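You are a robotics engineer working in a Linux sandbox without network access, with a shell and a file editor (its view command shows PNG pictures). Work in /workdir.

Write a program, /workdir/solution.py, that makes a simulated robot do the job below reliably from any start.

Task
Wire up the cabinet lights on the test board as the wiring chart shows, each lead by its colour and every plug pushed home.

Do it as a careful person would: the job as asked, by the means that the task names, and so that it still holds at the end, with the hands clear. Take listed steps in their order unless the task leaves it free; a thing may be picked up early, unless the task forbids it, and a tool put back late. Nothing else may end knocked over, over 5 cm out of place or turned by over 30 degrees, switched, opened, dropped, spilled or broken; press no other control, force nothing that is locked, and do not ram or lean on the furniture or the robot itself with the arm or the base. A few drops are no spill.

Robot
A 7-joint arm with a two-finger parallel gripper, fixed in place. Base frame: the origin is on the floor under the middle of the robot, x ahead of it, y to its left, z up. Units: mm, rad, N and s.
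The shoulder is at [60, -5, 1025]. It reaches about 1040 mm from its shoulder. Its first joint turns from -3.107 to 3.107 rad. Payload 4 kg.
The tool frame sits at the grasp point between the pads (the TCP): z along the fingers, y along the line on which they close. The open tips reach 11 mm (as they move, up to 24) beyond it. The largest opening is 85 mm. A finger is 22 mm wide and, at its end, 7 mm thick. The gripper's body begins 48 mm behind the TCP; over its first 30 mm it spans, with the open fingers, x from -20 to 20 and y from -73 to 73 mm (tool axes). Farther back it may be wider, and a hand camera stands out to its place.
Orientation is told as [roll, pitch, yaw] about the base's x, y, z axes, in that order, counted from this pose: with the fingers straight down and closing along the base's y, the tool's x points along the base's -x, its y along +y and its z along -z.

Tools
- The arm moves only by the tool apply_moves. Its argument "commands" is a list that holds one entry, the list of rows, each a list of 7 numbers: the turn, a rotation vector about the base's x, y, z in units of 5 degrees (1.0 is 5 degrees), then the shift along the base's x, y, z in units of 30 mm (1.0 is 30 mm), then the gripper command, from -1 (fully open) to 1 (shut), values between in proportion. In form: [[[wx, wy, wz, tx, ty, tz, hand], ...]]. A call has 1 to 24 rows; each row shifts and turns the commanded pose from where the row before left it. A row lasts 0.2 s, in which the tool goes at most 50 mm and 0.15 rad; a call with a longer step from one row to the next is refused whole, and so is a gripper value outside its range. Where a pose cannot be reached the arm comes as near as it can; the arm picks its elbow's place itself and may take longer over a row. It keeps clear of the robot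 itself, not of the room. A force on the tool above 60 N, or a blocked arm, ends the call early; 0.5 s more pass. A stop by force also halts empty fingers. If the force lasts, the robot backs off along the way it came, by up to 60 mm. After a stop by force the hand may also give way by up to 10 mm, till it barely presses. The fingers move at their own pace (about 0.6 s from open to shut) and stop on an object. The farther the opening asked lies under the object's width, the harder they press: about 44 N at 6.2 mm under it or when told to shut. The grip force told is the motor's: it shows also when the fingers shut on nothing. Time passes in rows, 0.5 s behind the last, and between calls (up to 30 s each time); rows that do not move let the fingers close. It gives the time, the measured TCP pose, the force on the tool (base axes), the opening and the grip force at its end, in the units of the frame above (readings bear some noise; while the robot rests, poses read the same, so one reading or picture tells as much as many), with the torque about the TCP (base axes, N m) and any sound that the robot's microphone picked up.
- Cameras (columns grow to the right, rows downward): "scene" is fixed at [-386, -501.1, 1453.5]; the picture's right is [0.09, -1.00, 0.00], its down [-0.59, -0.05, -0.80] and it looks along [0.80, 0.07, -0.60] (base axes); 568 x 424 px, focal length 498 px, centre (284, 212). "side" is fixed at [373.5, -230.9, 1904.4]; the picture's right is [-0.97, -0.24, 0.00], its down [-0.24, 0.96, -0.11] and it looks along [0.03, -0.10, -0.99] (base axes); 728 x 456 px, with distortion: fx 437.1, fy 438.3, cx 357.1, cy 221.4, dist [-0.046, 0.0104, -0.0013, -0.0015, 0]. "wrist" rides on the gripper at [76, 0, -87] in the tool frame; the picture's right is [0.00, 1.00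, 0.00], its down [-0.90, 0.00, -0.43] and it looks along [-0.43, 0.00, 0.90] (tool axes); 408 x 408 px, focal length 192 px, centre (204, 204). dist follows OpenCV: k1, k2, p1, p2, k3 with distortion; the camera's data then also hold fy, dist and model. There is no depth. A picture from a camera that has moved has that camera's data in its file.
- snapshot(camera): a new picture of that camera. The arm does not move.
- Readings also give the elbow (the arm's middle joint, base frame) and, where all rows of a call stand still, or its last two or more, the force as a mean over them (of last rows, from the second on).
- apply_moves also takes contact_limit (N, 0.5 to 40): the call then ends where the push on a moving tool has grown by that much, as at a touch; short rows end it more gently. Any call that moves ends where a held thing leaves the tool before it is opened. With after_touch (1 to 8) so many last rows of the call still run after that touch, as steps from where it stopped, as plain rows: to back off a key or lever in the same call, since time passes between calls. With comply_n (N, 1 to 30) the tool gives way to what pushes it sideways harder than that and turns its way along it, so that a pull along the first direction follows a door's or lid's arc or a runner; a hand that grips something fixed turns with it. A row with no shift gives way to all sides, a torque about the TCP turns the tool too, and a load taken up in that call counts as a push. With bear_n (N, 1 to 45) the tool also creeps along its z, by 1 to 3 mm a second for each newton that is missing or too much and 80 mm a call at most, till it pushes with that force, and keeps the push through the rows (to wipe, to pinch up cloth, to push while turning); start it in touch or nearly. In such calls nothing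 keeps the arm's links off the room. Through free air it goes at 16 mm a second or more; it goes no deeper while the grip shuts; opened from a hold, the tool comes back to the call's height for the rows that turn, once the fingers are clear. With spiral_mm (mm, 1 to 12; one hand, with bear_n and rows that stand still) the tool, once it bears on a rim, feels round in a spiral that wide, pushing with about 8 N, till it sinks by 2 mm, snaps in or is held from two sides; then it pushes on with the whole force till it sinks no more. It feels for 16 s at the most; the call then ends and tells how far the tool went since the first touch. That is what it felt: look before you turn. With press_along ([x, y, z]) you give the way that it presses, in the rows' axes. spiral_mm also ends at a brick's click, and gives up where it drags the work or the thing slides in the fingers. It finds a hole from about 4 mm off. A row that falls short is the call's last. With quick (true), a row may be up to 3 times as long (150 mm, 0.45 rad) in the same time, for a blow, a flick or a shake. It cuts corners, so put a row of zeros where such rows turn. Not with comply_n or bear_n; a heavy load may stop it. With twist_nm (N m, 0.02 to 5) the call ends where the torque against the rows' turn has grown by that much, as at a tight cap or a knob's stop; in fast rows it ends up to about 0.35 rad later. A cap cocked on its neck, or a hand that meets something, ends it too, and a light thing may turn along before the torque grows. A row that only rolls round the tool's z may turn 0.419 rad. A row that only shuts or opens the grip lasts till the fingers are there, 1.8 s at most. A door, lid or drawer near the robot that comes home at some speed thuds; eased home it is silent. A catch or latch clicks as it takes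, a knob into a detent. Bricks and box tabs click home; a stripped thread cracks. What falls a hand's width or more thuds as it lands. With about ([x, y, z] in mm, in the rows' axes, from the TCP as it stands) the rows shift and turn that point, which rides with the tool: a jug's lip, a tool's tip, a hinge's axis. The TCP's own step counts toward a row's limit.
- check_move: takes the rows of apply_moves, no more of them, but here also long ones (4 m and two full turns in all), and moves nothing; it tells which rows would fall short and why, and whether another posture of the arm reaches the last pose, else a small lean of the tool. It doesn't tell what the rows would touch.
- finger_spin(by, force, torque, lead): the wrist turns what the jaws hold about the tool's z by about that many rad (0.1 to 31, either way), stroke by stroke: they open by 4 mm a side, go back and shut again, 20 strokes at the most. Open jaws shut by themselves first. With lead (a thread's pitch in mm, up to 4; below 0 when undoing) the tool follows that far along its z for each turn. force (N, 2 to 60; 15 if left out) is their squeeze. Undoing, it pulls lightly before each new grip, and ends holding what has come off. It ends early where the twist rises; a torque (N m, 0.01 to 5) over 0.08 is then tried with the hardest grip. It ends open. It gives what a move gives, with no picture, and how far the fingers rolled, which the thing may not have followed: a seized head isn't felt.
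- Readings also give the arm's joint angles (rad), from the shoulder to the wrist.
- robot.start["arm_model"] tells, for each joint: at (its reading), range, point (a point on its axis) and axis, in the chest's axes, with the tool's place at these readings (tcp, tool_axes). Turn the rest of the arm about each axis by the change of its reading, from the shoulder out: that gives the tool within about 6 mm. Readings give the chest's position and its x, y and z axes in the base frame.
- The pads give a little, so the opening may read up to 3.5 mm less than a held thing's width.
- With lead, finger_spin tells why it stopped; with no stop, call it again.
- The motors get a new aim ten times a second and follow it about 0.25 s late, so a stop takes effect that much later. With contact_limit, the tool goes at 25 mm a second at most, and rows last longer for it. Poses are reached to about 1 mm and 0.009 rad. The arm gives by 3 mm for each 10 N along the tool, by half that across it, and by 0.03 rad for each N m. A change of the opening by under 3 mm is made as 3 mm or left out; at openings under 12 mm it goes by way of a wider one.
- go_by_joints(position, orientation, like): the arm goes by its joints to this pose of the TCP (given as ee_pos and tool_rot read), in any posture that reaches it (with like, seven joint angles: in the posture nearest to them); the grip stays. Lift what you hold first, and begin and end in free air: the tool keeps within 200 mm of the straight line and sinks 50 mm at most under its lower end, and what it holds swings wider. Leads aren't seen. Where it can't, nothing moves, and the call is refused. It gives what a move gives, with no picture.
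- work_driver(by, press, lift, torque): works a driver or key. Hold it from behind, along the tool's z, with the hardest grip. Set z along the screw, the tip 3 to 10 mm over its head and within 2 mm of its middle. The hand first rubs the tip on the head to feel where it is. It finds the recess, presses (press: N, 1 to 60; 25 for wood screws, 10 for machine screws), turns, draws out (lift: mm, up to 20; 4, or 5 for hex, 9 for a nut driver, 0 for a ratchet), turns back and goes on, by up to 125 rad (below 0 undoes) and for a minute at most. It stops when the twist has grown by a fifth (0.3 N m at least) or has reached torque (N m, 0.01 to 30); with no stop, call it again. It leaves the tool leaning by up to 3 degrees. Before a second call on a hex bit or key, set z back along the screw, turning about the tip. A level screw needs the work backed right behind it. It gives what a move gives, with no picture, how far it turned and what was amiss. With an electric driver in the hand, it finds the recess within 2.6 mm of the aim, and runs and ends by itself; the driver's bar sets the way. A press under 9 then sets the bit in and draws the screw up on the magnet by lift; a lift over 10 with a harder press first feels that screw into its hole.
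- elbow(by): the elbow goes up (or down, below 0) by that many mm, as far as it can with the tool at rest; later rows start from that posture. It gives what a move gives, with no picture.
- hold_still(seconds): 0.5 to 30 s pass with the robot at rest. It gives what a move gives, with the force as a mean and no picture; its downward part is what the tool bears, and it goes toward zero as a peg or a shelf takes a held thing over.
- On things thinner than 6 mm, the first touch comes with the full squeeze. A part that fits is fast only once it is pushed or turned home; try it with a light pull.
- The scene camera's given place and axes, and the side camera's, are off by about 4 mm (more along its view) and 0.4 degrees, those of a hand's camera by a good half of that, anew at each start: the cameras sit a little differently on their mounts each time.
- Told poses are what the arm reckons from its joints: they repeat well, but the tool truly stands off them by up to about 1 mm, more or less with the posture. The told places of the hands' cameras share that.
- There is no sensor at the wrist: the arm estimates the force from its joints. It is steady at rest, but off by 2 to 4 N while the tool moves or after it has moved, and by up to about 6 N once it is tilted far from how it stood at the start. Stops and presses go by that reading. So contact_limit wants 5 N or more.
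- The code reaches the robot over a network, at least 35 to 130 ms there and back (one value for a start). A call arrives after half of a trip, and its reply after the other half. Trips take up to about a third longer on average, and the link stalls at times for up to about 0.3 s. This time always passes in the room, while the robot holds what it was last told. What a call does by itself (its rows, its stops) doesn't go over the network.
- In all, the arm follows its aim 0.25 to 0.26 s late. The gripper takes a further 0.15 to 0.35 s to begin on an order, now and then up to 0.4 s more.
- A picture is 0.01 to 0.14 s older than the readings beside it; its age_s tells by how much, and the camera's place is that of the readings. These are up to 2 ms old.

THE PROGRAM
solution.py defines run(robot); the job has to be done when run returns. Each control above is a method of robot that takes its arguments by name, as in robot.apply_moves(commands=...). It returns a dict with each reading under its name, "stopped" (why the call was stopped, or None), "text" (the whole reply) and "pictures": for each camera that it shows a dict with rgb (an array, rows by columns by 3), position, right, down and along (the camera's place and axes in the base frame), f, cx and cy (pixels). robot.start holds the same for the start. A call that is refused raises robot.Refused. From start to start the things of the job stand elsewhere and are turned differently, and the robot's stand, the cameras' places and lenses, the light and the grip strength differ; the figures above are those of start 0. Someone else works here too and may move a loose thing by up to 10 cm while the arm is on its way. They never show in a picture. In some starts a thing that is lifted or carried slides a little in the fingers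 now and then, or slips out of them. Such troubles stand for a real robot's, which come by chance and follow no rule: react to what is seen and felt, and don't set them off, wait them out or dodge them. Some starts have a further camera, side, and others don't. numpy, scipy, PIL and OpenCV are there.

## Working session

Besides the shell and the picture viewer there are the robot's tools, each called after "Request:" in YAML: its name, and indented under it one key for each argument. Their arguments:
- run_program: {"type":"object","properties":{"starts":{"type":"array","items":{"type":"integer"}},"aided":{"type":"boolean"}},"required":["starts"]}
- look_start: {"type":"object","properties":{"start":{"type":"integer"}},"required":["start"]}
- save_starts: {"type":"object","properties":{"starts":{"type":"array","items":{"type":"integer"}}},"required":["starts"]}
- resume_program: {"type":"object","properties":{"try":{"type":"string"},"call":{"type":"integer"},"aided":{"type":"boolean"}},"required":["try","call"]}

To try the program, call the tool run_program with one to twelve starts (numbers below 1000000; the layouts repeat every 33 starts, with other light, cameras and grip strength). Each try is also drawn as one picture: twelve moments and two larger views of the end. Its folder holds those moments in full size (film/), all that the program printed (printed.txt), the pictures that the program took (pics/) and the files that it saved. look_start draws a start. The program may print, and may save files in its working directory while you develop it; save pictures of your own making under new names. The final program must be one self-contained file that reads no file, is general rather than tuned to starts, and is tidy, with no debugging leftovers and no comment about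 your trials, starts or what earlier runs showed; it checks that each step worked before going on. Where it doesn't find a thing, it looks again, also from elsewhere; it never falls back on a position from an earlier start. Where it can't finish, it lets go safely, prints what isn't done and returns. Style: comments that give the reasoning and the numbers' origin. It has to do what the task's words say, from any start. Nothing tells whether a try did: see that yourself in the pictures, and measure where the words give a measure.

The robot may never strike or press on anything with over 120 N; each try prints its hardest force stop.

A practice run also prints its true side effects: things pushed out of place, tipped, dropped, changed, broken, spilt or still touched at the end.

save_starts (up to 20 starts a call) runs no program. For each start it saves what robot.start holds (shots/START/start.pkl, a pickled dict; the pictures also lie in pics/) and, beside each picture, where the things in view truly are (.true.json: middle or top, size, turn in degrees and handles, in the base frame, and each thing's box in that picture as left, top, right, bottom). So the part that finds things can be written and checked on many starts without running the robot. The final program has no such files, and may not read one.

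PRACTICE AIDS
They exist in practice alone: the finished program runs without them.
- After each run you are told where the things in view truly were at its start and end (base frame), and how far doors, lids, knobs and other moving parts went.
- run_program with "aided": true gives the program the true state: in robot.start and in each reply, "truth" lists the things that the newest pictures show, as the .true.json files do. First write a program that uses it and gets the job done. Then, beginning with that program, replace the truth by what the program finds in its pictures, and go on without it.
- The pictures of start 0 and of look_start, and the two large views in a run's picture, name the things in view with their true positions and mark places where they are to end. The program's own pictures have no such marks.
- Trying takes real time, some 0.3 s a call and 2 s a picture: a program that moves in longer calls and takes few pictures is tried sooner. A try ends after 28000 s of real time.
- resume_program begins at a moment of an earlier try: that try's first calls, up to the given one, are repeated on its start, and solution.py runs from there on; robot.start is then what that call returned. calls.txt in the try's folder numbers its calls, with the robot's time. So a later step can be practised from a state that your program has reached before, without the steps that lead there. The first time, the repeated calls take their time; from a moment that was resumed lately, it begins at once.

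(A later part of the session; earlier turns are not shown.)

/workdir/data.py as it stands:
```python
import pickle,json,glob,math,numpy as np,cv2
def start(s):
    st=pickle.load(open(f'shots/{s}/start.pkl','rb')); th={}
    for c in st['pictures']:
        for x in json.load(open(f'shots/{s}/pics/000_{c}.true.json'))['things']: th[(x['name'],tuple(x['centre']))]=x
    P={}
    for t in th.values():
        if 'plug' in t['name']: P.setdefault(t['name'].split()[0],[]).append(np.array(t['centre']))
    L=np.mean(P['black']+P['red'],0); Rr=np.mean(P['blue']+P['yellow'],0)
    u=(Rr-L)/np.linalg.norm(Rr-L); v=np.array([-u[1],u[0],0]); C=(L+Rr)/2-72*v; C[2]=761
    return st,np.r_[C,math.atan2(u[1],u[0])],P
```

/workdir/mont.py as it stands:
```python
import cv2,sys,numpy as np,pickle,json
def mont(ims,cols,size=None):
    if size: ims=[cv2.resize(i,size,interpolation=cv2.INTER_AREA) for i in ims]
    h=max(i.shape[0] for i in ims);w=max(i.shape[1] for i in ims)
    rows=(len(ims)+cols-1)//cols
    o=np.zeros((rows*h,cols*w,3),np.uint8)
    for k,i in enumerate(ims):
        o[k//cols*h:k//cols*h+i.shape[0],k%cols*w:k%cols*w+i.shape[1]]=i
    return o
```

View /workdir/v/a.png

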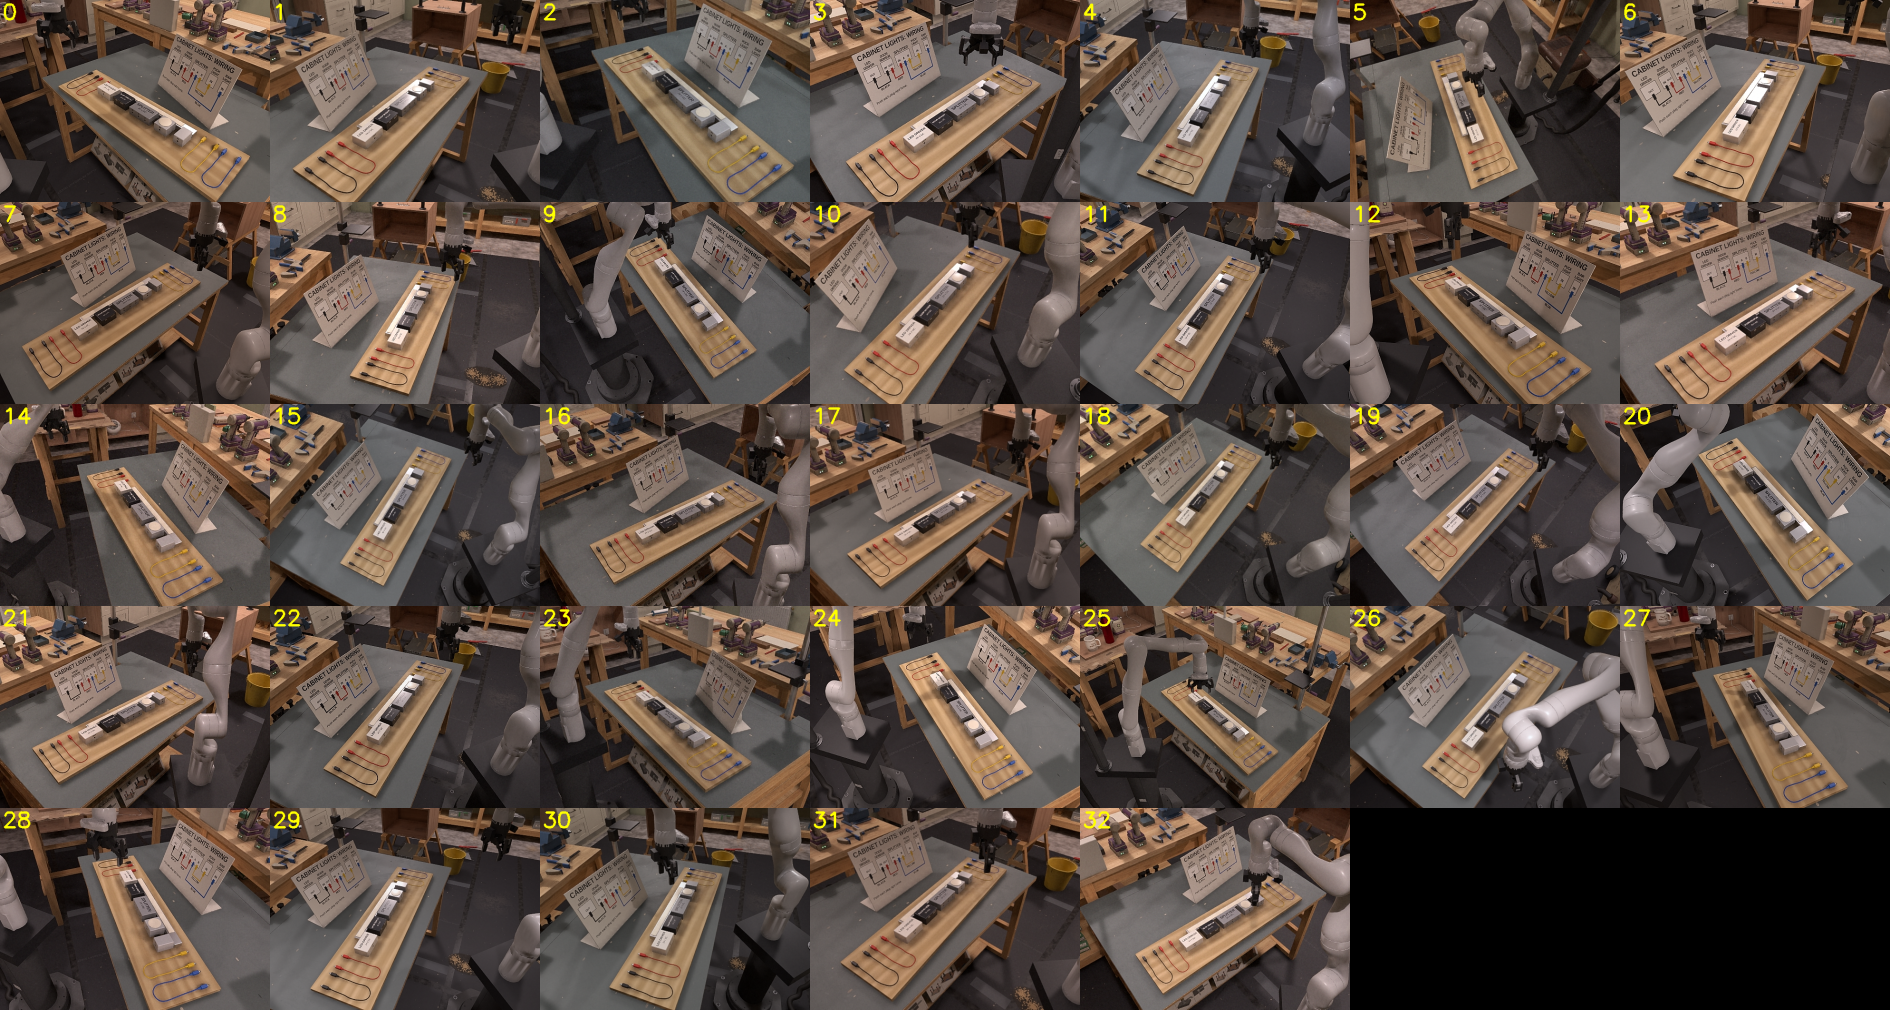

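```bash
mkdir -p /workdir/src; cd /workdir; cat > src/a_model.py <<'EOF'
"""Wires up the cabinet-light test board: eight plugs, each into the socket of its colour.

Lengths are in mm, angles in rad. The board's frame has its origin in the middle of its top
face: u runs along the row of sockets (left to right for someone facing them), v is the way
a plug goes in, and z is up.
"""
import math

import cv2
import numpy as np
from scipy.ndimage import map_coordinates
from scipy.optimize import least_squares
from scipy.spatial.transform import Rotation

# ---------------------------------------------------------------------------------------------
# The parts' own dimensions, as measured on them. Where they stand is found in the pictures.
# ---------------------------------------------------------------------------------------------

# Solid blocks, each as its (u, v, z) low corner and high corner. The first is the wooden board.
BLOCKS = np.array([
    [[-465, -128, -21], [465, 128, 0]],
    [[-265, -20, 0], [-165, 46, 40]],  # LED driver
    [[-141, -20, 0], [-59, 46, 40]],  # door sensor
    [[-34, -20, 0], [86, 46, 40]],  # splitter
    [[114, -20, 0], [178, 46, 40]],  # puck light
    [[214, -20, 0], [258, 46, 40]],  # the bar light's inlet
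    [[-202, 50, 0], [258, 84, 18]],  # bar light
], float)
TABLE_Z = BLOCKS[0, 0, 2]

# The sockets' mouths, left to right as the chart draws them too.
SOCKET_NAMES = ("driver OUT", "sensor IN", "sensor OUT", "splitter IN",
                "splitter A", "splitter B", "puck light IN", "bar light IN")
SOCKETS = np.array([[u, -20, 20] for u in (-215, -119, -81, -12, 26, 64, 146, 236)], float)
ON_BLACK = (1, 2)  # on the black sensor only a socket's pale rim shows

# A plug: a 12 x 12 x 26 body, a 10 mm barrel ahead of it and a 10 mm cord sleeve behind.
PLUG_HALF_WIDTH = 6.0
PLUG_HALF_LENGTH = 13.0
BARREL_LENGTH = 10.0
COLOURS = ("black", "red", "yellow", "blue")

UP = np.array([0.0, 0.0, 1.0])


def turn(rotvec):
    return Rotation.from_rotvec(rotvec).as_matrix()


def heading(angle):
    return np.array([math.cos(angle), math.sin(angle), 0.0])


def wrapped(angle):
    return (angle + math.pi) % (2 * math.pi) - math.pi


class Board:
    """Where the board lies: (x, y, z, yaw) of its frame in the base frame."""

    def __init__(self, pose):
        self.pose = np.array(pose, float)
        self.origin, self.yaw = self.pose[:3], self.pose[3]
        self.axes = turn(self.yaw * UP)

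    def to_base(self, points):
        return np.asarray(points, float) @ self.axes.T + self.origin

    def from_base(self, points):
        return (np.asarray(points, float) - self.origin) @ self.axes

    def first_hit(self, eye, rays):
        """For rays from the eye (base frame): which block each meets first (-1: none), how far."""
        slopes = rays @ self.axes
        slopes = np.where(np.abs(slopes) < 1e-9, 1e-9, slopes)
        crossings = (BLOCKS - self.from_base(eye)) / slopes[:, None, None, :]
        enter, leave = crossings.min(2).max(2), crossings.max(2).min(2)
        distance = np.where((enter < leave) & (enter > 0), enter, np.inf)
        nearest = distance.min(1)
        return np.where(np.isfinite(nearest), distance.argmin(1), -1), nearest

EOF
cat > src/b_view.py <<'EOF'

# ---------------------------------------------------------------------------------------------
# Pictures
# ---------------------------------------------------------------------------------------------

class View:
    """A picture with its camera. mount is the camera's true shift and turn, in its own axes."""

    def __init__(self, picture, mount=np.zeros(6)):
        self.focal = float(picture["f"])
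        # The given centre counts from a pixel's corner, array indices from its middle.
        self.centre = np.array([picture["cx"], picture["cy"]], float) - 0.5
        rgb = np.ascontiguousarray(picture["rgb"])
        if picture.get("dist") is not None:
            ideal = np.array([[self.focal, 0, self.centre[0]], [0, self.focal, self.centre[1]], [0, 0, 1]])
            lens = ideal.copy()
            lens[1, 1] = picture.get("fy", self.focal)
            rgb = cv2.undistort(rgb, lens, np.array(picture["dist"], float), None, ideal)
        self.rgb = rgb.astype(np.float32)
        self.told_eye = np.array(picture["position"], float)
        self.told_axes = np.array([picture["right"], picture["down"], picture["along"]], float).T
        self.clear = np.ones(rgb.shape[:2], np.float32)  # 0 where the gripper is in the way
        # Colour ratios don't change with shadow or exposure. The 4 tames the grain in the dark.
        logs = np.log(cv2.GaussianBlur(self.rgb, (0, 0), 0.7) + 4)
        self.red_by_blue = logs[..., 0] - logs[..., 2]
        self.red_by_green = logs[..., 0] - logs[..., 1]
        self.set_mount(mount)

    def set_mount(self, mount):
        self.eye = self.told_eye + self.told_axes @ mount[:3]
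        self.axes = self.told_axes @ turn(mount[3:])

    def project(self, points):
        local = (np.asarray(points, float) - self.eye) @ self.axes
        return local[..., :2] / np.maximum(local[..., 2:], 1e-3) * self.focal + self.centre

    def rays(self, pixels):
        flat = (np.asarray(pixels, float) - self.centre) / self.focal
        rays = np.concatenate([flat, np.ones_like(flat[..., :1])], -1) @ self.axes.T
        return rays / np.linalg.norm(rays, axis=-1, keepdims=True)

    @staticmethod
    def at(image, pixels):
        """The image's values at these pixels; 0 outside it."""
        return map_coordinates(image, [pixels[..., 1], pixels[..., 0]], order=1)

    def shows(self, pixels):
        return self.at(self.clear, pixels) > 0.99

    def mask_gripper(self, tcp, tool_axes, opening):
        """Blanks out each finger, its linkage and the palm: boxes in the tool frame, with a margin."""
        gap = opening / 2 - 1
        tip = 25 - 12 * (opening / 85) ** 2  # the tips stand out 24 when shut, 11 when wide open
        parts = [[(13, gap, tip), (13, gap + 11, tip), (13, gap, -30), (14, gap + 20, -8)],
                 [(13, gap, -15), (21, gap + 22, -12), (21, 80, -40), (21, 80, -75), (21, gap, -75)],
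                 [(24, 0, -40), (24, 40, -40), (24, 0, -75), (24, 40, -75)]]
        for part in parts:
            for side in (1, -1):
                corners = np.array([(x * sign, y * side, z) for x, y, z in part for sign in (1, -1)])
                outline = cv2.convexHull(self.project(corners @ tool_axes.T + tcp).round().astype(np.int32))
                cv2.fillConvexPoly(self.clear, outline, 0)

    def woodness(self):
        """1 on wood, 0 elsewhere. ln(red/blue) is 0.43 to 0.65 on the board and under 0.12 on grey."""
        warm = np.clip((self.red_by_blue - 0.18) / 0.15, 0, 1)
        return warm * (self.red_by_blue < 1.0) * (self.red_by_green < 0.45)

EOF
cat > src/c_board.py <<'EOF'

# ---------------------------------------------------------------------------------------------
# Finding the board
# ---------------------------------------------------------------------------------------------

def search_board(views, heights):
    """The best match of 'a wooden oblong of the board's size with no wood round it', and its score.

    The pictures are laid flat on a level plane; only at the right height has the oblong its true
    size. A perfect match scores 1.
    """
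    cell = 10.0
    axis = np.arange(-1300, 1301, cell)  # the arm's reach plus half the board's length
    x, y = np.meshgrid(axis, axis)
    du, dv = np.meshgrid(*[np.arange(-540, 541, cell)] * 2)
    yaws = np.radians(np.arange(0, 180, 2.5))
    spectra = []
    for yaw in yaws:
        u = np.abs(du * math.cos(yaw) + dv * math.sin(yaw))
        v = np.abs(dv * math.cos(yaw) - du * math.sin(yaw))
        outside = np.maximum(u - BLOCKS[0, 1, 0], v - BLOCKS[0, 1, 1])
        wood = (outside < 0) & ((u > 290) | (v > 95))  # the devices take up the middle
        ring = (outside > 10) & (outside < 50)
        pattern = wood / wood.sum() - ring / ring.sum()
        spectra.append(np.conj(np.fft.rfft2(pattern, (288, 288))))
    maps = [(view.woodness() - 0.5) * view.clear for view in views]
    best, pose = -1.0, None
    for z in heights:
        plane = np.stack([x, y, np.full_like(x, z)], -1)
        flat = sum(view.at(image, view.project(plane)) for view, image in zip(views, maps))
        spectrum = np.fft.rfft2(np.clip(flat, -0.5, 0.5), (288, 288))
        fitting = len(axis) - len(du) + 1
        for yaw, pattern in zip(yaws, spectra):
            score = np.fft.irfft2(spectrum * pattern)[:fitting, :fitting]
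            row, column = np.unravel_index(score.argmax(), score.shape)
            if score[row, column] > best:
                best = score[row, column]
                pose = [axis[column + len(du) // 2], axis[row + len(du) // 2], z, yaw]
    if heading(pose[3] + math.pi / 2)[:2] @ pose[:2] < 0:  # the sockets face the robot
        pose[3] -= math.pi
    return Board(pose), best


def block_edges():
    """Points every 8 mm along all edges of the blocks: place, direction and the edge's number."""
    points, directions, numbers = [], [], []
    for block in BLOCKS:
        for along in range(3):
            a, b = (along + 1) % 3, (along + 2) % 3
            for i, j in ((0, 0), (0, 1), (1, 0), (1, 1)):
                number = len(numbers) and numbers[-1] + 1
                for t in np.arange(block[0, along] + 6, block[1, along] - 5, 8):  # corners are rounded
                    point = np.zeros(3)
                    point[[along, a, b]] = t, block[i, a], block[j, b]
                    points.append(point)
                    directions.append(np.eye(3)[along])
                    numbers.append(number)
    return np.array(points), np.array(directions), np.array(numbers)


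EDGE_POINTS, EDGE_DIRECTIONS, EDGE_NUMBERS = block_edges()


def peak_offset(before, peak, after):
    """Where the parabola through three neighbouring values peaks, from the middle one."""
    return 0.5 * (before - after) / np.minimum(before + after - 2 * peak, -1e-9)


def find_edges(view, board, reach):
    """Looks across each edge where wood should end, up to reach px either way, for where it does.

    Gives the sightings as rows (u, v, z, column, row, normal x, normal y, error in px), and the
    number of places that were looked at.
    """
    points = board.to_base(EDGE_POINTS)
    pixels = view.project(points)
    tangent = view.project(board.to_base(EDGE_POINTS + EDGE_DIRECTIONS)) - pixels
    normal = tangent[:, ::-1] * [1, -1] / (np.linalg.norm(tangent, axis=1, keepdims=True) + 1e-9)
    wood = [board.first_hit(view.eye, view.rays(pixels + side * normal))[0] == 0 for side in (3, 0.2, -0.2, -3)]
    unhidden = board.first_hit(view.eye, view.rays(pixels))[1] > np.linalg.norm(points - view.eye, axis=1) - 1
    normal *= np.where(wood[0], 1, -1)[:, None]  # now it points into the wood
    keep = ((wood[0] == wood[1]) & (wood[1] != wood[2]) & (wood[2] == wood[3]) & unhidden
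            & view.shows(pixels + 5 * normal) & view.shows(pixels - 5 * normal))
    pixels, normal = pixels[keep], normal[keep]
    steps = np.arange(-reach - 3, reach + 3.1, 0.5)
    lines = pixels[:, None] + steps[:, None] * normal[:, None]
    # Red minus blue mixes linearly at an edge, so its steepest rise is unbiased; the colour ratio
    # 3 px to either side tells an end of the wood from a shadow's edge or a cord.
    warmth = view.at(cv2.GaussianBlur(view.rgb[..., 0] - view.rgb[..., 2], (0, 0), 1.0), lines)
    ratio, seen = view.at(view.red_by_blue, lines), view.shows(lines)
    rise = np.gradient(warmth, axis=1)
    inner, outer = ratio[:, 12:], ratio[:, :-12]
    likely = (inner > 0.3) & (inner < 1.0) & (inner - outer > 0.15) & (outer > -0.4) & seen[:, 12:] & seen[:, :-12]
    best = np.where(likely, rise[:, 6:-6], 0).argmax(1) + 6
    n = np.arange(len(best))
    before, peak, after = rise[n, best - 1], rise[n, best], rise[n, best + 1]
    found = likely[n, best - 6] & (peak >= np.maximum(before, after))
    offset = steps[best] + 0.5 * peak_offset(before, peak, after)
    # Rounding and contact shadow shift a whole edge by some 0.7 px: its points don't average out.
    numbers = EDGE_NUMBERS[keep]
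    error = 0.7 * np.sqrt(np.bincount(numbers, minlength=1)[numbers])
    rows = np.column_stack([EDGE_POINTS[keep], pixels + offset[:, None] * normal, normal, error])
    return rows[found], len(rows)


def find_sockets(view, board, empty, reach):
    """Finds the empty sockets' mouths within reach mm; rows as from find_edges, two a socket."""
    cell = 0.25
    radius = np.hypot(*np.meshgrid(*[np.arange(-6, 6.01, cell)] * 2))
    span = np.arange(-6 - reach, 6.01 + reach, cell)
    du, dz = np.meshgrid(span, span)
    grey = view.rgb.mean(2)
    rows = []
    for k in empty:
        patch = view.project(board.to_base(SOCKETS[k] + np.stack([du, 0 * du, dz], -1)))
        sight = SOCKETS[k] - board.from_base(view.eye)
        # A mouth seen flatter than about 17 degrees is a mere slit.
        if sight[1] < 0.3 * np.linalg.norm(sight) or not view.shows(patch[::8, ::8]).all():
            continue
        # The hole is 6.6 mm wide, its rim 8.2 mm. A thin rim never matches as well as a disc.
        pattern, needed = ((radius > 3.1) & (radius < 4.1), 0.7) if k in ON_BLACK else (radius > 3.3, 0.87)
        match = cv2.matchTemplate(view.at(grey, patch), cv2.GaussianBlur(pattern.astype(np.float32), (0, 0), 2),
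                                  cv2.TM_CCOEFF_NORMED)
        _, score, _, (i, j) = cv2.minMaxLoc(match)
        if score < needed or min(i, j) == 0 or max(i, j) == len(match) - 1:
            continue
        shift = np.array([i + peak_offset(*match[j, i - 1:i + 2]), j + peak_offset(*match[j - 1:j + 2, i])])
        shift = shift * cell - reach
        pixel = view.project(board.to_base(SOCKETS[k] + [shift[0], 0, shift[1]]))
        rows += [[*SOCKETS[k], *pixel, *normal, 0.2] for normal in ((1, 0), (0, 1))]
    return np.array(rows).reshape(-1, 8)


def misses(view, board, rows):
    """By how many px each sighting lies off the model."""
    return ((view.project(board.to_base(rows[:, :3])) - rows[:, 3:5]) * rows[:, 5:7]).sum(1)


def fit_board(views, board, leeway, empty=(), mount=None, reaches=(12, 6, 3, 3)):
    """Draws the model onto the edges and sockets that the views show, with a narrowing search.

    leeway is how far x, y, z and yaw may be off. With mount, that of the hand camera is fitted
    as well. Gives the board, the mount, the share of the edges that fit and the sockets seen.
    """
    guess = board.pose
    state = np.concatenate([guess, [] if mount is None else mount])
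    # The hand camera sits off its given place by about 2.3 mm and 0.23 degrees.
    prior = np.concatenate([guess, np.zeros(6)])[:len(state)]
    spread = np.concatenate([leeway, [2.3] * 3, [0.004] * 3])[:len(state)]

    def adopt(values):
        if mount is not None:
            for view in views:
                view.set_mount(values[4:])
        return Board(values[:4])

    for reach in reaches:
        board = adopt(state)
        edges, expected = zip(*[find_edges(view, board, reach) for view in views])
        mouths = [find_sockets(view, board, empty if reach <= 6 else (), 4) for view in views]
        sightings = [np.vstack(pair) for pair in zip(edges, mouths)]

        def residuals(values):
            trial, parts = adopt(values), [(values - prior) / spread]
            for view, rows in zip(views, sightings):
                off = misses(view, trial, rows)
                parts.append(off / np.sqrt(1 + (off * 3 / reach) ** 2) ** 0.8 / rows[:, 7])  # strays count little
            return np.concatenate(parts)

        state = least_squares(residuals, state, x_scale=spread, max_nfev=25).x
    board = adopt(state)
    fitting = sum((np.abs(misses(view, board, rows)) < 2).sum() for view, rows in zip(views, edges))
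    return board, state[4:], fitting / max(sum(expected), 20), sum(map(len, mouths)) // 2

EOF
cat > build.sh <<'EOF'
#!/bin/bash
cd /workdir; cat src/[a-y]_*.py > sol.py
if [ "$1" = dev ]; then cat sol.py src/z_dev.py > solution.py; fi
if [ "$1" = final ]; then cp sol.py solution.py; fi
EOF
chmod +x build.sh; ./build.sh
cat > t1.py <<'EOF'
from sol import *
from data import start
import time
for s in range(33):
    st,b,P=start(s); t=time.time()
    V=View(st['pictures']['scene'])
    B,sc=search_board([V],np.arange(560,1001,20.)); t1=time.time()-t
    e0=B.pose-b; e0[3]=math.degrees(wrapped(e0[3]))
    B,_,q,_=fit_board([V],B,[40,40,40,.1])
    e=B.pose-b; e[3]=math.degrees(wrapped(e[3]))
    print(s,round(sc,2),e0.round(1),e.round(1),round(q,2),round(t1,1),round(time.time()-t,1))
EOF
python t1.py
```

```text
0 0.81 [-10.5   9.8  -1.   -0.1] [-1.9  9.4 -1.7  0.3] 0.94 1.7 1.8
1 0.84 [ -4.5 -10.7  -1.    1.2] [  0.7 -10.7  -0.8   0.3] 0.8 1.2 1.3
2 0.84 [20.3  3.1 -1.  -0.9] [ 7.6 -3.   9.9 -0.5] 0.91 1.4 1.5
3 0.85 [-0.9  5.4 -1.  -0.2] [ 6.9  0.2 -4.9  0.1] 0.89 1.3 1.4
4 0.86 [ -2.2  -8.1 -21.   -1.2] [ 1.  -2.9 -5.5  0. ] 0.84 1.2 1.3
5 0.88 [ 3.   6.1 -1.  -0.6] [-1.5  4.  -3.8 -0.1] 0.86 1.2 1.4
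6 0.85 [ 9.9  3.8 19.   0.3] [ 9.4 -4.3 13.6  0.6] 0.88 1.4 1.5
7 0.9 [-13.    7.2  19.   -0.1] [-3.5 -3.2  9.9  0.2] 0.79 1.4 1.5
8 0.87 [ 8.1  8.6 -1.   1.3] [-27.9 -56.  -46.2  -1. ] 0.51 1.3 1.4
9 0.92 [-8.9 -4.2 -1.   0.2] [ -3.9   4.7 -13.4   0.7] 0.93 1.3 1.4
10 0.85 [-1.9 -7.9 -1.   0.3] [-7.5 -8.8  0.4  0.3] 0.9 1.3 1.4
11 0.89 [-1.2  2.7 -1.  -1. ] [-2.   5.  -0.  -0.4] 0.91 1.3 1.4
12 0.79 [ 1.6 12.6 -1.   0.6] [ 3.3  2.6  6.1 -0.2] 0.83 1.3 1.4
13 0.88 [-4.5  5.1 -1.  -0.1] [ 3.8 -6.1 -8.4 -0.2] 0.89 1.5 1.7
14 0.87 [-0.3 -5.2 -1.  -0.2] [ 2.9 -0.5 -2.3  0.1] 0.94 2.3 2.4
15 0.94 [ -3.  -25.7 -21.    0.9] [  0.5 -15.2  -2.7   0.1] 0.89 2.3 2.4
16 0.92 [-2.8 14.7 19.   0.4] [-2.9 -5.8  4.6  0.2] 0.87 2.3 2.4
17 0.9 [-5.8 -7.1 -1.   1.3] [ -2.6 -18.9  -7.    0.4] 0.84 1.4 1.5
18 0.95 [-9.7 -5.5 -1.   0.8] [-8.9 -3.7  1.7  0.1] 0.93 1.4 1.5
19 0.91 [ 3.4 -3.3 -1.   0.2] [ 0.4 -2.7  4.8  0. ] 0.95 1.3 1.4
20 0.91 [-12.6   2.1  -1.    0.2] [-4.4  2.3 -9.7  0. ] 0.94 1.3 1.4
21 0.88 [ 2.4 13.8 19.   1.3] [ -1.  -10.4   4.2  -0.1] 0.88 1.2 1.3
22 0.91 [-2.  -6.5 -1.  -0.4] [-0.9 -9.2  3.   0.2] 0.92 2.0 2.2
23 0.9 [-16.1 -20.1  19.    0.9] [ 7.2  5.9 -6.3  0.1] 0.81 1.7 1.8
24 0.91 [  6.  -12.6 -21.   -1. ] [  3.4  -9.2 -12.8  -0.3] 0.95 1.2 1.3
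25 0.92 [-22.3  -8.7  19.   -0.6] [ 5.7 -7.1 -4.8 -0.2] 0.89 1.2 1.3
26 0.89 [-13.3  -5.   -1.    0.1] [-9.6 -3.7  8.9 -0.1] 0.82 1.2 1.3
27 0.83 [-9.  -6.8 -1.  -0.9] [-5.5 -6.1 -4.4  0. ] 0.92 1.3 1.4
28 0.86 [ 10.5  14.  -21.    0.5] [  4.1   6.7 -12.5   0.1] 0.91 1.3 1.4
29 0.87 [ 1.  -0.1 -1.   1. ] [ 2.5  2.4  0.3 -0.2] 0.92 1.2 1.3
30 0.88 [ 7.9 -6.  -1.   0.2] [ 4.4 -9.   2.4  0.6] 0.83 1.2 1.3
31 0.88 [-3.2 -5.2 -1.   0.9] [-6.1 -7.7  2.4 -0. ] 0.87 1.2 1.3
32 0.91 [10.4 -3.7 -1.   0. ] [  7.1 -12.3  -1.9   0.3] 0.84 1.2 1.3
```

```bash
cd /workdir; cat > dv.py <<'EOF'
from sol import *
import pickle,glob,time
from mont import mont
from data import start
R0=np.diag([-1.,1.,-1.])
def load(f,mount=np.zeros(6)):
    p=pickle.load(open(f,'rb')); V=View(p,mount); V.pic=p
    if p['rgb'].shape[1]==408: V.mask_gripper(np.array(p['ee_pos']),Rotation.from_euler('xyz',p['tool_rot']).as_matrix()@R0,p['w'])
    return V
def draw(V,B,scale=2,reach=3):
    im=V.rgb[...,::-1].copy(); im[V.clear==0]=im[V.clear==0]*.6+[60,30,0]
    im=cv2.resize(im.astype(np.uint8),None,fx=scale,fy=scale,interpolation=cv2.INTER_CUBIC)
    if B is None: return im
    rows,n=find_edges(V,B,reach); m=misses(V,B,rows)
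    for r,e in zip(rows,m):
        cv2.circle(im,tuple(((r[3:5]+.5)*scale).astype(int)),2,(0,255,0) if abs(e)<1 else (0,255,255) if abs(e)<2 else (0,0,255),-1)
    for r in find_sockets(V,B,range(8),4): cv2.circle(im,tuple(((r[3:5]+.5)*scale).astype(int)),8,(255,0,255),1)
    return im
EOF
cat > t2.py <<'EOF'
from dv import *
st,b,P=start(13); print(b)
Vs=[load('runs/005_start13/v%02d.pkl'%n) for n in range(28)]
for i,V in enumerate(Vs): print(i,Board(b).from_base(V.pic['ee_pos']).round(),np.degrees(V.pic['tool_rot']).round(),end='; ')
t=time.time()
B,m,q,n=fit_board(Vs,Board(b+[3,-3,2,.01]),[20,20,20,.05],range(8),np.zeros(6)); print((B.pose-b).round(4),m.round(4),q,n,time.time()-t)
for V in Vs: V.set_mount(m)
# per-edge bias
E={}
for V in Vs:
    rows,_=find_edges(V,B,3); mm=misses(V,B,rows)
    for r,e in zip(rows,mm):
        k=np.abs(EDGE_POINTS-r[:3]).sum(1).argmin(); d=np.linalg.norm(B.to_base(r[:3])-V.eye)
        E.setdefault(EDGE_NUMBERS[k],[]).append((e,e*d/192.5))
for k in sorted(E):
    if len(E[k])>8: print(k,EDGE_POINTS[EDGE_NUMBERS==k].mean(0),EDGE_DIRECTIONS[EDGE_NUMBERS==k][0],len(E[k]),np.median(E[k],0).round(2),np.std(E[k],0).round(2))
cv2.imwrite('v/a.png',mont([draw(Vs[i],B,1.5) for i in (0,4,7,13,16,22)],3))
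for sub in ([4,13,14],[4,12,21,22],[4,12,21,22,16,19],[4,12,21,22,7,10]):
    B2,m2,q,n=fit_board([Vs[i] for i in sub],Board(b+[8,-8,8,.02]),[20,20,20,.05],range(8),np.zeros(6)); print(sub,(B2.pose-B.pose).round(4),m2.round(4),round(q,2),n)
EOF
python t2.py
```

```text
[534.50006574   4.90270279 761.          -1.56944498]
0 [400.   0. 201.] [0. 0. 0.]; 1 [380.  -0. 101.] [0. 0. 0.]; 2 [352.  72.  30.] [0. 0. 0.]; 3 [325. 120.  40.] [0. 0. 0.]; 4 [220. -39. 120.] [0. 0. 0.]; 5 [230. -60.  40.] [0. 0. 0.]; 6 [149. -60.  40.] [0. 0. 0.]; 7 [ 69. -60.  40.] [0. 0. 0.]; 8 [ -0. -60.  41.] [0. 0. 0.]; 9 [-70. -60.  40.] [0. 0. 0.]; 10 [-140.  -60.   40.] [0. 0. 0.]; 11 [-221.  -60.   40.] [0. 0. 0.]; 12 [-220.  -60.  120.] [0. 0. 0.]; 13 [-100.    1.  201.] [0. 0. 0.]; 14 [100.   0. 201.] [0. 0. 0.]; 15 [ 99. -60.  81.] [ -0. -23.   0.]; 16 [199. -46.  45.] [ -0. -23.   0.]; 17 [100. -45.  45.] [ -0. -23.   0.]; 18 [ -1. -45.  45.] [ -0. -23.   0.]; 19 [-100.  -45.   46.] [  0. -23.   0.]; 20 [-200.  -44.   45.] [  0. -23.   0.]; 21 [ -1. -60. 101.] [ 0.  0. 29.]; 22 [150. -60. 100.] [-0.  0. 40.]; 23 [149.  40. 120.] [ 0.  0. 90.]; 24 [ -1.  40. 120.] [ 0.  0. 90.]; 25 [-150.   40.  121.] [ 0.  0. 90.]; 26 [-380.   41.  121.] [ 0.  0. 90.]; 27 [-353.   73.   36.] [ 0.  0. 90.]; [ 0.3404  0.2148  0.3414 -0.0005] [ 0.2174 -0.0924 -0.8953  0.0043 -0.0012  0.0012] 0.7509293680297398 25 4.338494539260864
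0 [  -3. -128.  -21.] [1. 0. 0.] 436 [-1.76 -1.51] [0.65 0.4 ]
1 [  -3. -128.    0.] [1. 0. 0.] 437 [-0.31 -0.44] [0.26 0.33]
3 [ -3. 128.   0.] [1. 0. 0.] 316 [-0.14 -0.2 ] [0.28 0.35]
6 [-465.   -2.    0.] [0. 1. 0.] 30 [-0.32 -0.45] [0.06 0.1 ]
7 [465.  -2.   0.] [0. 1. 0.] 75 [-0.1  -0.11] [0.34 0.44]
12 [-215.  -20.    0.] [1. 0. 0.] 29 [0.99 1.11] [0.9 1.1]
13 [-215.  -20.   40.] [1. 0. 0.] 14 [0.27 0.3 ] [0.16 0.16]
15 [-215.   46.   40.] [1. 0. 0.] 22 [0.05 0.07] [0.23 0.32]
18 [-265.   10.   40.] [0. 1. 0.] 10 [0.47 0.58] [1.33 2.02]
25 [-103.  -20.   40.] [1. 0. 0.] 13 [0.88 0.88] [0.11 0.13]
30 [-141.   10.   40.] [0. 1. 0.] 13 [-0.05 -0.06] [0.15 0.2 ]
31 [-59.  10.  40.] [0. 1. 0.] 13 [-0.56 -0.5 ] [0.28 0.23]
36 [ 24. -20.   0.] [1. 0. 0.] 130 [1.5  1.68] [0.6  0.52]
37 [ 24. -20.  40.] [1. 0. 0.] 21 [0.63 0.68] [0.12 0.14]
41 [86. 10.  0.] [0. 1. 0.] 22 [0.1  0.13] [0.95 1.27]
43 [86. 10. 40.] [0. 1. 0.] 9 [-1.58 -1.42] [0.73 0.62]
44 [-34. -20.  18.] [0. 0. 1.] 15 [0.75 0.83] [0.67 1.05]
46 [ 86. -20.  18.] [0. 0. 1.] 14 [0.47 0.53] [0.79 1.17]
48 [144. -20.   0.] [1. 0. 0.] 67 [1.19 1.38] [0.73 0.92]
49 [144. -20.  40.] [1. 0. 0.] 10 [0.74 0.76] [0.15 0.14]
52 [114.  10.   0.] [0. 1. 0.] 35 [-0.42 -0.52] [0.57 0.68]
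53 [178.  10.   0.] [0. 1. 0.] 28 [-0.7  -0.84] [1.23 1.67]
56 [114. -20.  18.] [0. 0. 1.] 12 [0.58 0.65] [0.26 0.32]
58 [178. -20.  18.] [0. 0. 1.] 16 [0.65 0.7 ] [1.06 1.73]
60 [236. -20.   0.] [1. 0. 0.] 46 [1.29 1.51] [0.61 0.61]
64 [214.  10.   0.] [0. 1. 0.] 23 [0.63 0.79] [0.82 0.99]
65 [258.  10.   0.] [0. 1. 0.] 27 [0.33 0.36] [0.53 0.46]
66 [214.  10.  40.] [0. 1. 0.] 15 [-1.52 -1.45] [0.57 0.55]
67 [258.  10.  40.] [0. 1. 0.] 31 [0.06 0.1 ] [0.39 0.44]
68 [214. -20.  18.] [0. 0. 1.] 10 [0.72 1.1 ] [0.84 1.42]
70 [258. -20.  18.] [0. 0. 1.] 19 [0.9  1.05] [0.75 0.97]
72 [28. 50.  0.] [1. 0. 0.] 12 [1.81 1.98] [0.96 1.08]
75 [28. 84. 18.] [1. 0. 0.] 223 [-1.39 -2.04] [0.44 0.99]
[4, 13, 14] [ 1.3612 -0.8835 -0.6856 -0.003 ] [-0.0971  0.1237 -0.0656  0.0035 -0.0032  0.004 ] 0.84 4
[4, 12, 21, 22] [-4.876e-01 -1.749e-01 -6.847e-01 -1.000e-04] [ 0.2591 -1.183  -0.3936  0.0022 -0.0016  0.0012] 0.83 14
[4, 12, 21, 22, 16, 19] [-3.744e-01 -1.410e-01  2.686e-01 -1.000e-04] [ 1.2730e-01 -5.8380e-01 -1.2284e+00  2.7000e-03 -1.1000e-03  1.4000e-03] 0.71 17
[4, 12, 21, 22, 7, 10] [-4.861e-01 -2.392e-01 -5.790e-01 -1.000e-04] [ 0.1861 -1.29   -0.4755  0.0016 -0.0016  0.0013] 0.81 14
```

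View /workdir/v/a.png

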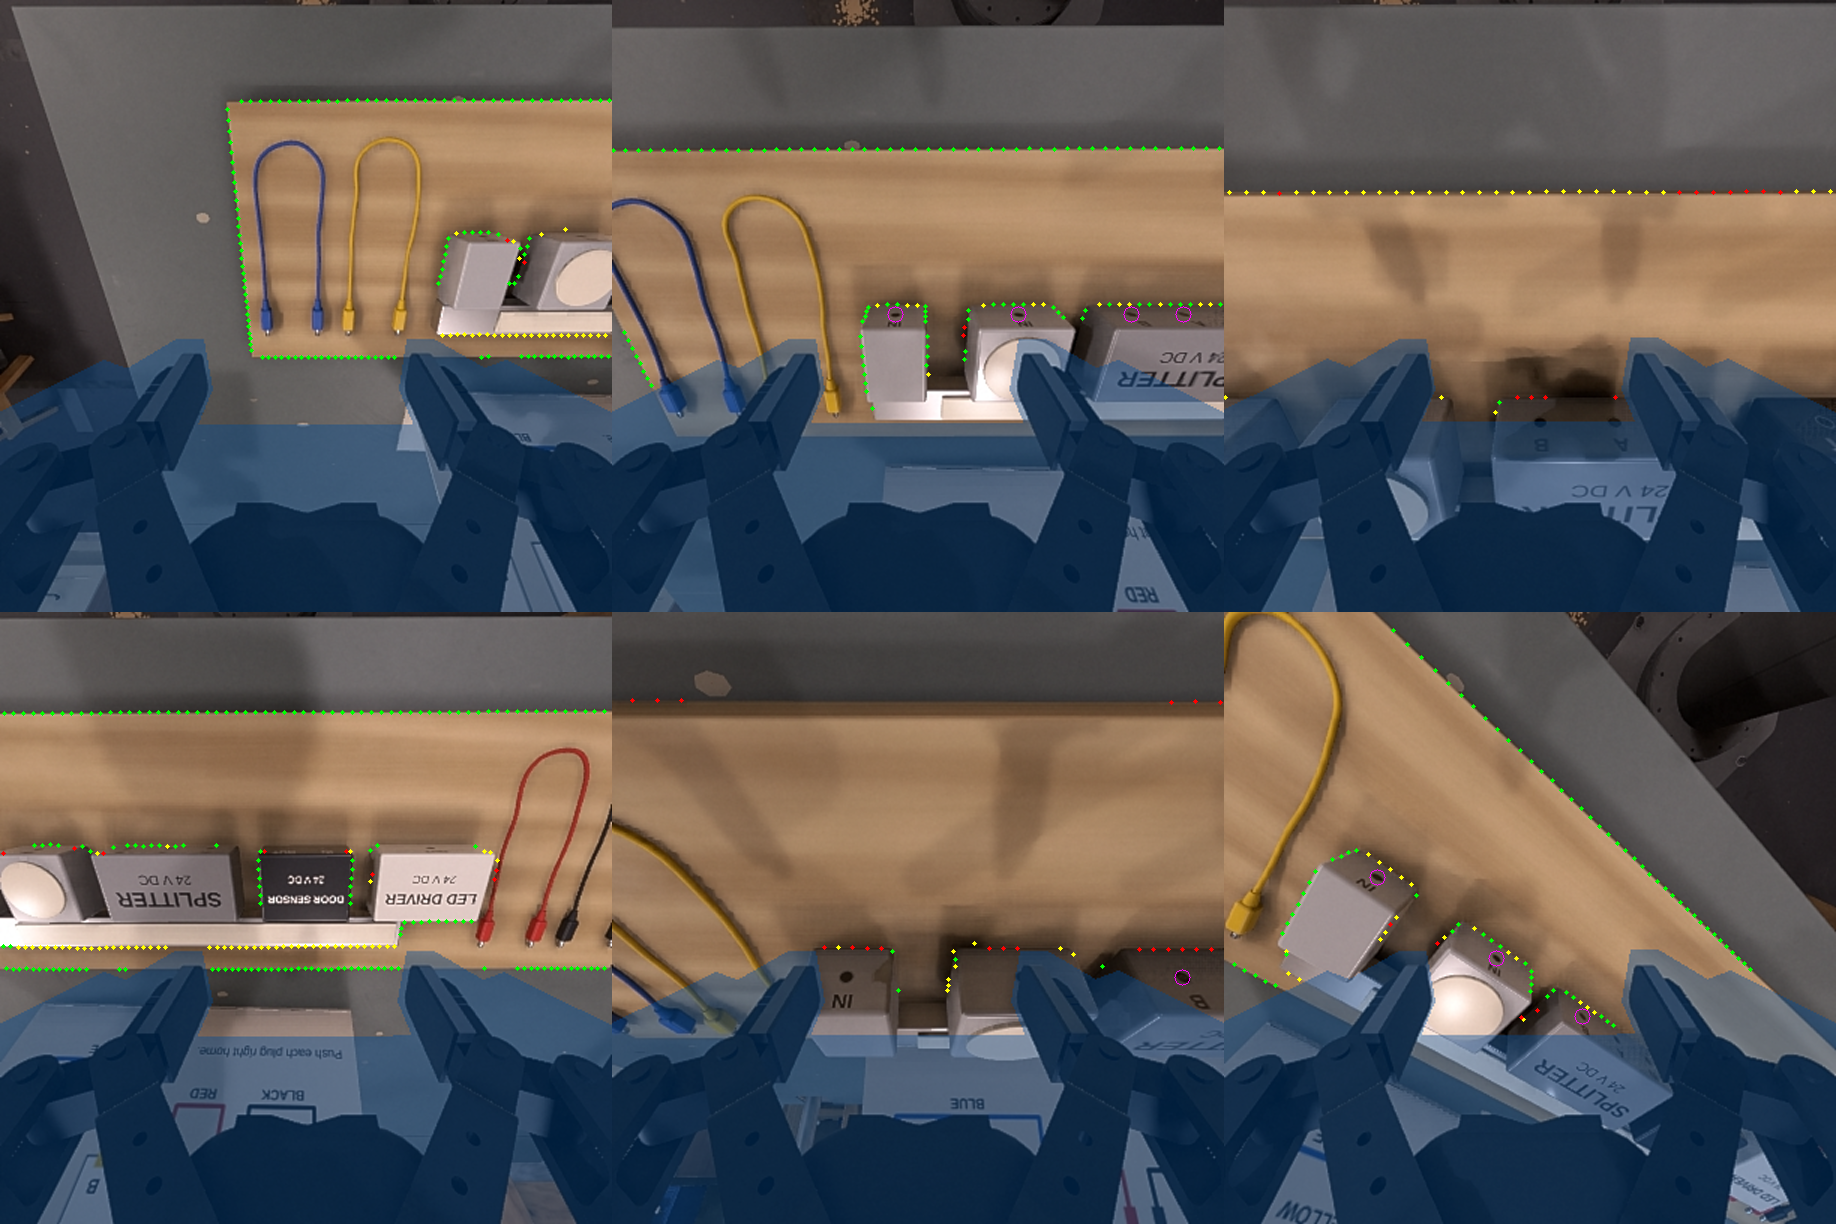

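```bash
cd /workdir; python - <<'EOF'
import re
p='src/a_model.py'; s=open(p).read()
s=s.replace("[[-465, -128, -21], [465, 128, 0]],","[[-465, -128, -18], [465, 128, 0]],").replace("[258, 84, 18]],","[258, 86, 18]],")
s=s.replace("TABLE_Z = BLOCKS[0, 0, 2]\n","ROUNDING = 3.5  # radius of the devices' edges\nTABLE_Z = -21.0  # the board stands on 3 mm feet\n")
open(p,'w').write(s)
p='src/b_view.py'; s=open(p).read()
a=s.index("        parts = [["); b=s.index("        for part in parts:")
s=s[:a]+"""        parts = [[(12, gap, tip), (12, gap + 10, tip), (12, gap, tip - 40), (14, gap + 20, tip - 36)],
                 [(19, gap + 5, tip - 42), (19, gap + 22, tip - 40), (20, 75, -50), (20, 75, -75), (20, 10, -60)],
                 [(20, 0, -50), (20, 40, -50), (20, 0, -75), (20, 40, -75)]]
"""+s[b:]
open(p,'w').write(s)
p='src/c_board.py'; s=open(p).read()
s=s.replace("""    # Rounding and contact shadow shift a whole edge by some 0.7 px: its points don't average out.
    numbers = EDGE_NUMBERS[keep]
""","""    # A rounded edge shows inside the sharp one, most so when it is seen along its diagonal.
    numbers, sight = EDGE_NUMBERS[keep], EDGE_POINTS[keep] - board.from_base(view.eye)
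    across = np.cross(sight, EDGE_DIRECTIONS[keep])
    inset = ROUNDING * (np.abs(across).sum(1) / np.linalg.norm(across, axis=1) - 1) * (numbers >= 12)
    offset += inset * view.focal / np.linalg.norm(sight, axis=1)
    # Contact shadow shifts a whole edge by some 0.7 px, so its points don't average out.
""")
open(p,'w').write(s)
EOF
./build.sh; sed -i 's/^for i,V in enumerate(Vs): print.*$//; s/^cv2.imwrite.*$//' t2.py; python t2.py | awk 'length<200'
python - <<'EOF'
from dv import *
st,b,P=start(18); B=Board(b)
fs=sorted(glob.glob('runs/009_start18/*.pkl'))
ims=[draw(load(fs[i]),B,1.5) for i in (1,3,17,22)]
st,b,P=start(13); B=Board(b)
ims+=[draw(load('runs/005_start13/v%02d.pkl'%i),B,1.5) for i in (7,19)]
cv2.imwrite('v/a.png',mont(ims,3))
EOF
```

```text
[534.50006574   4.90270279 761.          -1.56944498]
[ 1.051e-01  1.422e-01  2.210e-01 -1.000e-04] [ 4.000e-04 -4.219e-01 -8.104e-01  3.900e-03 -7.000e-04  1.000e-03] 0.8234922639722134 39 3.7649245262145996
0 [  -3. -128.  -18.] [1. 0. 0.] 458 [-1.45 -1.19] [0.39 0.24]
1 [  -3. -128.    0.] [1. 0. 0.] 459 [-0.45 -0.62] [0.21 0.28]
3 [ -3. 128.   0.] [1. 0. 0.] 515 [-0.04 -0.06] [0.17 0.32]
6 [-465.   -2.    0.] [0. 1. 0.] 36 [-0.36 -0.51] [0.29 0.58]
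7 [465.  -2.   0.] [0. 1. 0.] 80 [-0.12 -0.15] [0.36 0.48]
12 [-215.  -20.    0.] [1. 0. 0.] 31 [0.43 0.44] [0.83 1.04]
13 [-215.  -20.   40.] [1. 0. 0.] 15 [-0.13 -0.14] [0.25 0.27]
15 [-215.   46.   40.] [1. 0. 0.] 29 [-0.51 -0.75] [0.27 0.37]
18 [-265.   10.   40.] [0. 1. 0.] 18 [-0.25 -0.31] [1.12 1.79]
25 [-103.  -20.   40.] [1. 0. 0.] 18 [0.35 0.42] [0.11 0.13]
30 [-141.   10.   40.] [0. 1. 0.] 14 [-0.91 -0.92] [0.25 0.15]
31 [-59.  10.  40.] [0. 1. 0.] 14 [-1.   -0.91] [0.29 0.17]
36 [ 24. -20.   0.] [1. 0. 0.] 146 [0.37 0.43] [0.33 0.4 ]
37 [ 24. -20.  40.] [1. 0. 0.] 29 [0.07 0.06] [0.19 0.2 ]
41 [86. 10.  0.] [0. 1. 0.] 23 [-0.52 -0.8 ] [0.91 1.14]
43 [86. 10. 40.] [0. 1. 0.] 10 [-1.91 -1.73] [0.54 0.39]
44 [-34. -20.  18.] [0. 0. 1.] 15 [-0.26 -0.3 ] [0.72 1.01]
46 [ 86. -20.  18.] [0. 0. 1.] 18 [-0.45 -0.45] [0.86 1.11]
48 [144. -20.   0.] [1. 0. 0.] 69 [0.16 0.19] [0.6  0.89]
49 [144. -20.  40.] [1. 0. 0.] 10 [0.14 0.14] [0.19 0.18]
52 [114.  10.   0.] [0. 1. 0.] 37 [-0.69 -0.9 ] [0.36 0.43]
53 [178.  10.   0.] [0. 1. 0.] 29 [-1.24 -1.38] [1.07 1.32]
56 [114. -20.  18.] [0. 0. 1.] 13 [-0.33 -0.37] [0.32 0.33]
58 [178. -20.  18.] [0. 0. 1.] 19 [-0.78 -0.85] [1.38 1.79]
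60 [236. -20.   0.] [1. 0. 0.] 49 [0.16 0.21] [0.36 0.49]
64 [214.  10.   0.] [0. 1. 0.] 30 [-0.56 -0.67] [0.87 1.09]
65 [258.  10.   0.] [0. 1. 0.] 27 [-0.86 -1.1 ] [0.26 0.32]
66 [214.  10.  40.] [0. 1. 0.] 15 [-1.71 -1.6 ] [0.53 0.8 ]
67 [258.  10.  40.] [0. 1. 0.] 35 [-0.99 -1.06] [0.37 0.28]
68 [214. -20.  18.] [0. 0. 1.] 10 [0.16 0.25] [0.73 1.22]
70 [258. -20.  18.] [0. 0. 1.] 21 [-0.4  -0.42] [0.83 0.96]
72 [28. 50.  0.] [1. 0. 0.] 12 [2.02 2.21] [0.91 0.99]
75 [28. 86. 18.] [1. 0. 0.] 308 [-1.07 -1.81] [0.7  1.18]
78 [-202.   68.   18.] [0. 1. 0.] 10 [-0.5 -0.6] [0.39 0.78]
79 [258.  68.  18.] [0. 1. 0.] 11 [-1.66 -2.03] [0.2  0.65]
[4, 13, 14] [ 1.2469 -0.7334 -0.5713 -0.0027] [-0.099   0.1266 -0.0659  0.0042 -0.0028  0.0031] 0.87 4
[4, 12, 21, 22] [-2.921e-01 -1.844e-01 -5.599e-01 -5.000e-04] [ 0.1852 -1.15   -0.3768  0.0026 -0.0016  0.0014] 0.85 15
[4, 12, 21, 22, 16, 19] [-1.855e-01 -1.511e-01  2.122e-01 -2.000e-04] [ 0.0296 -0.7128 -1.0288  0.0026 -0.0012  0.0012] 0.82 20
[4, 12, 21, 22, 7, 10] [-1.105e-01 -2.078e-01 -6.054e-01 -2.000e-04] [-1.2930e-01 -1.0397e+00 -2.6930e-01  2.6000e-03 -9.0000e-04  1.4000e-03] 0.83 17
```

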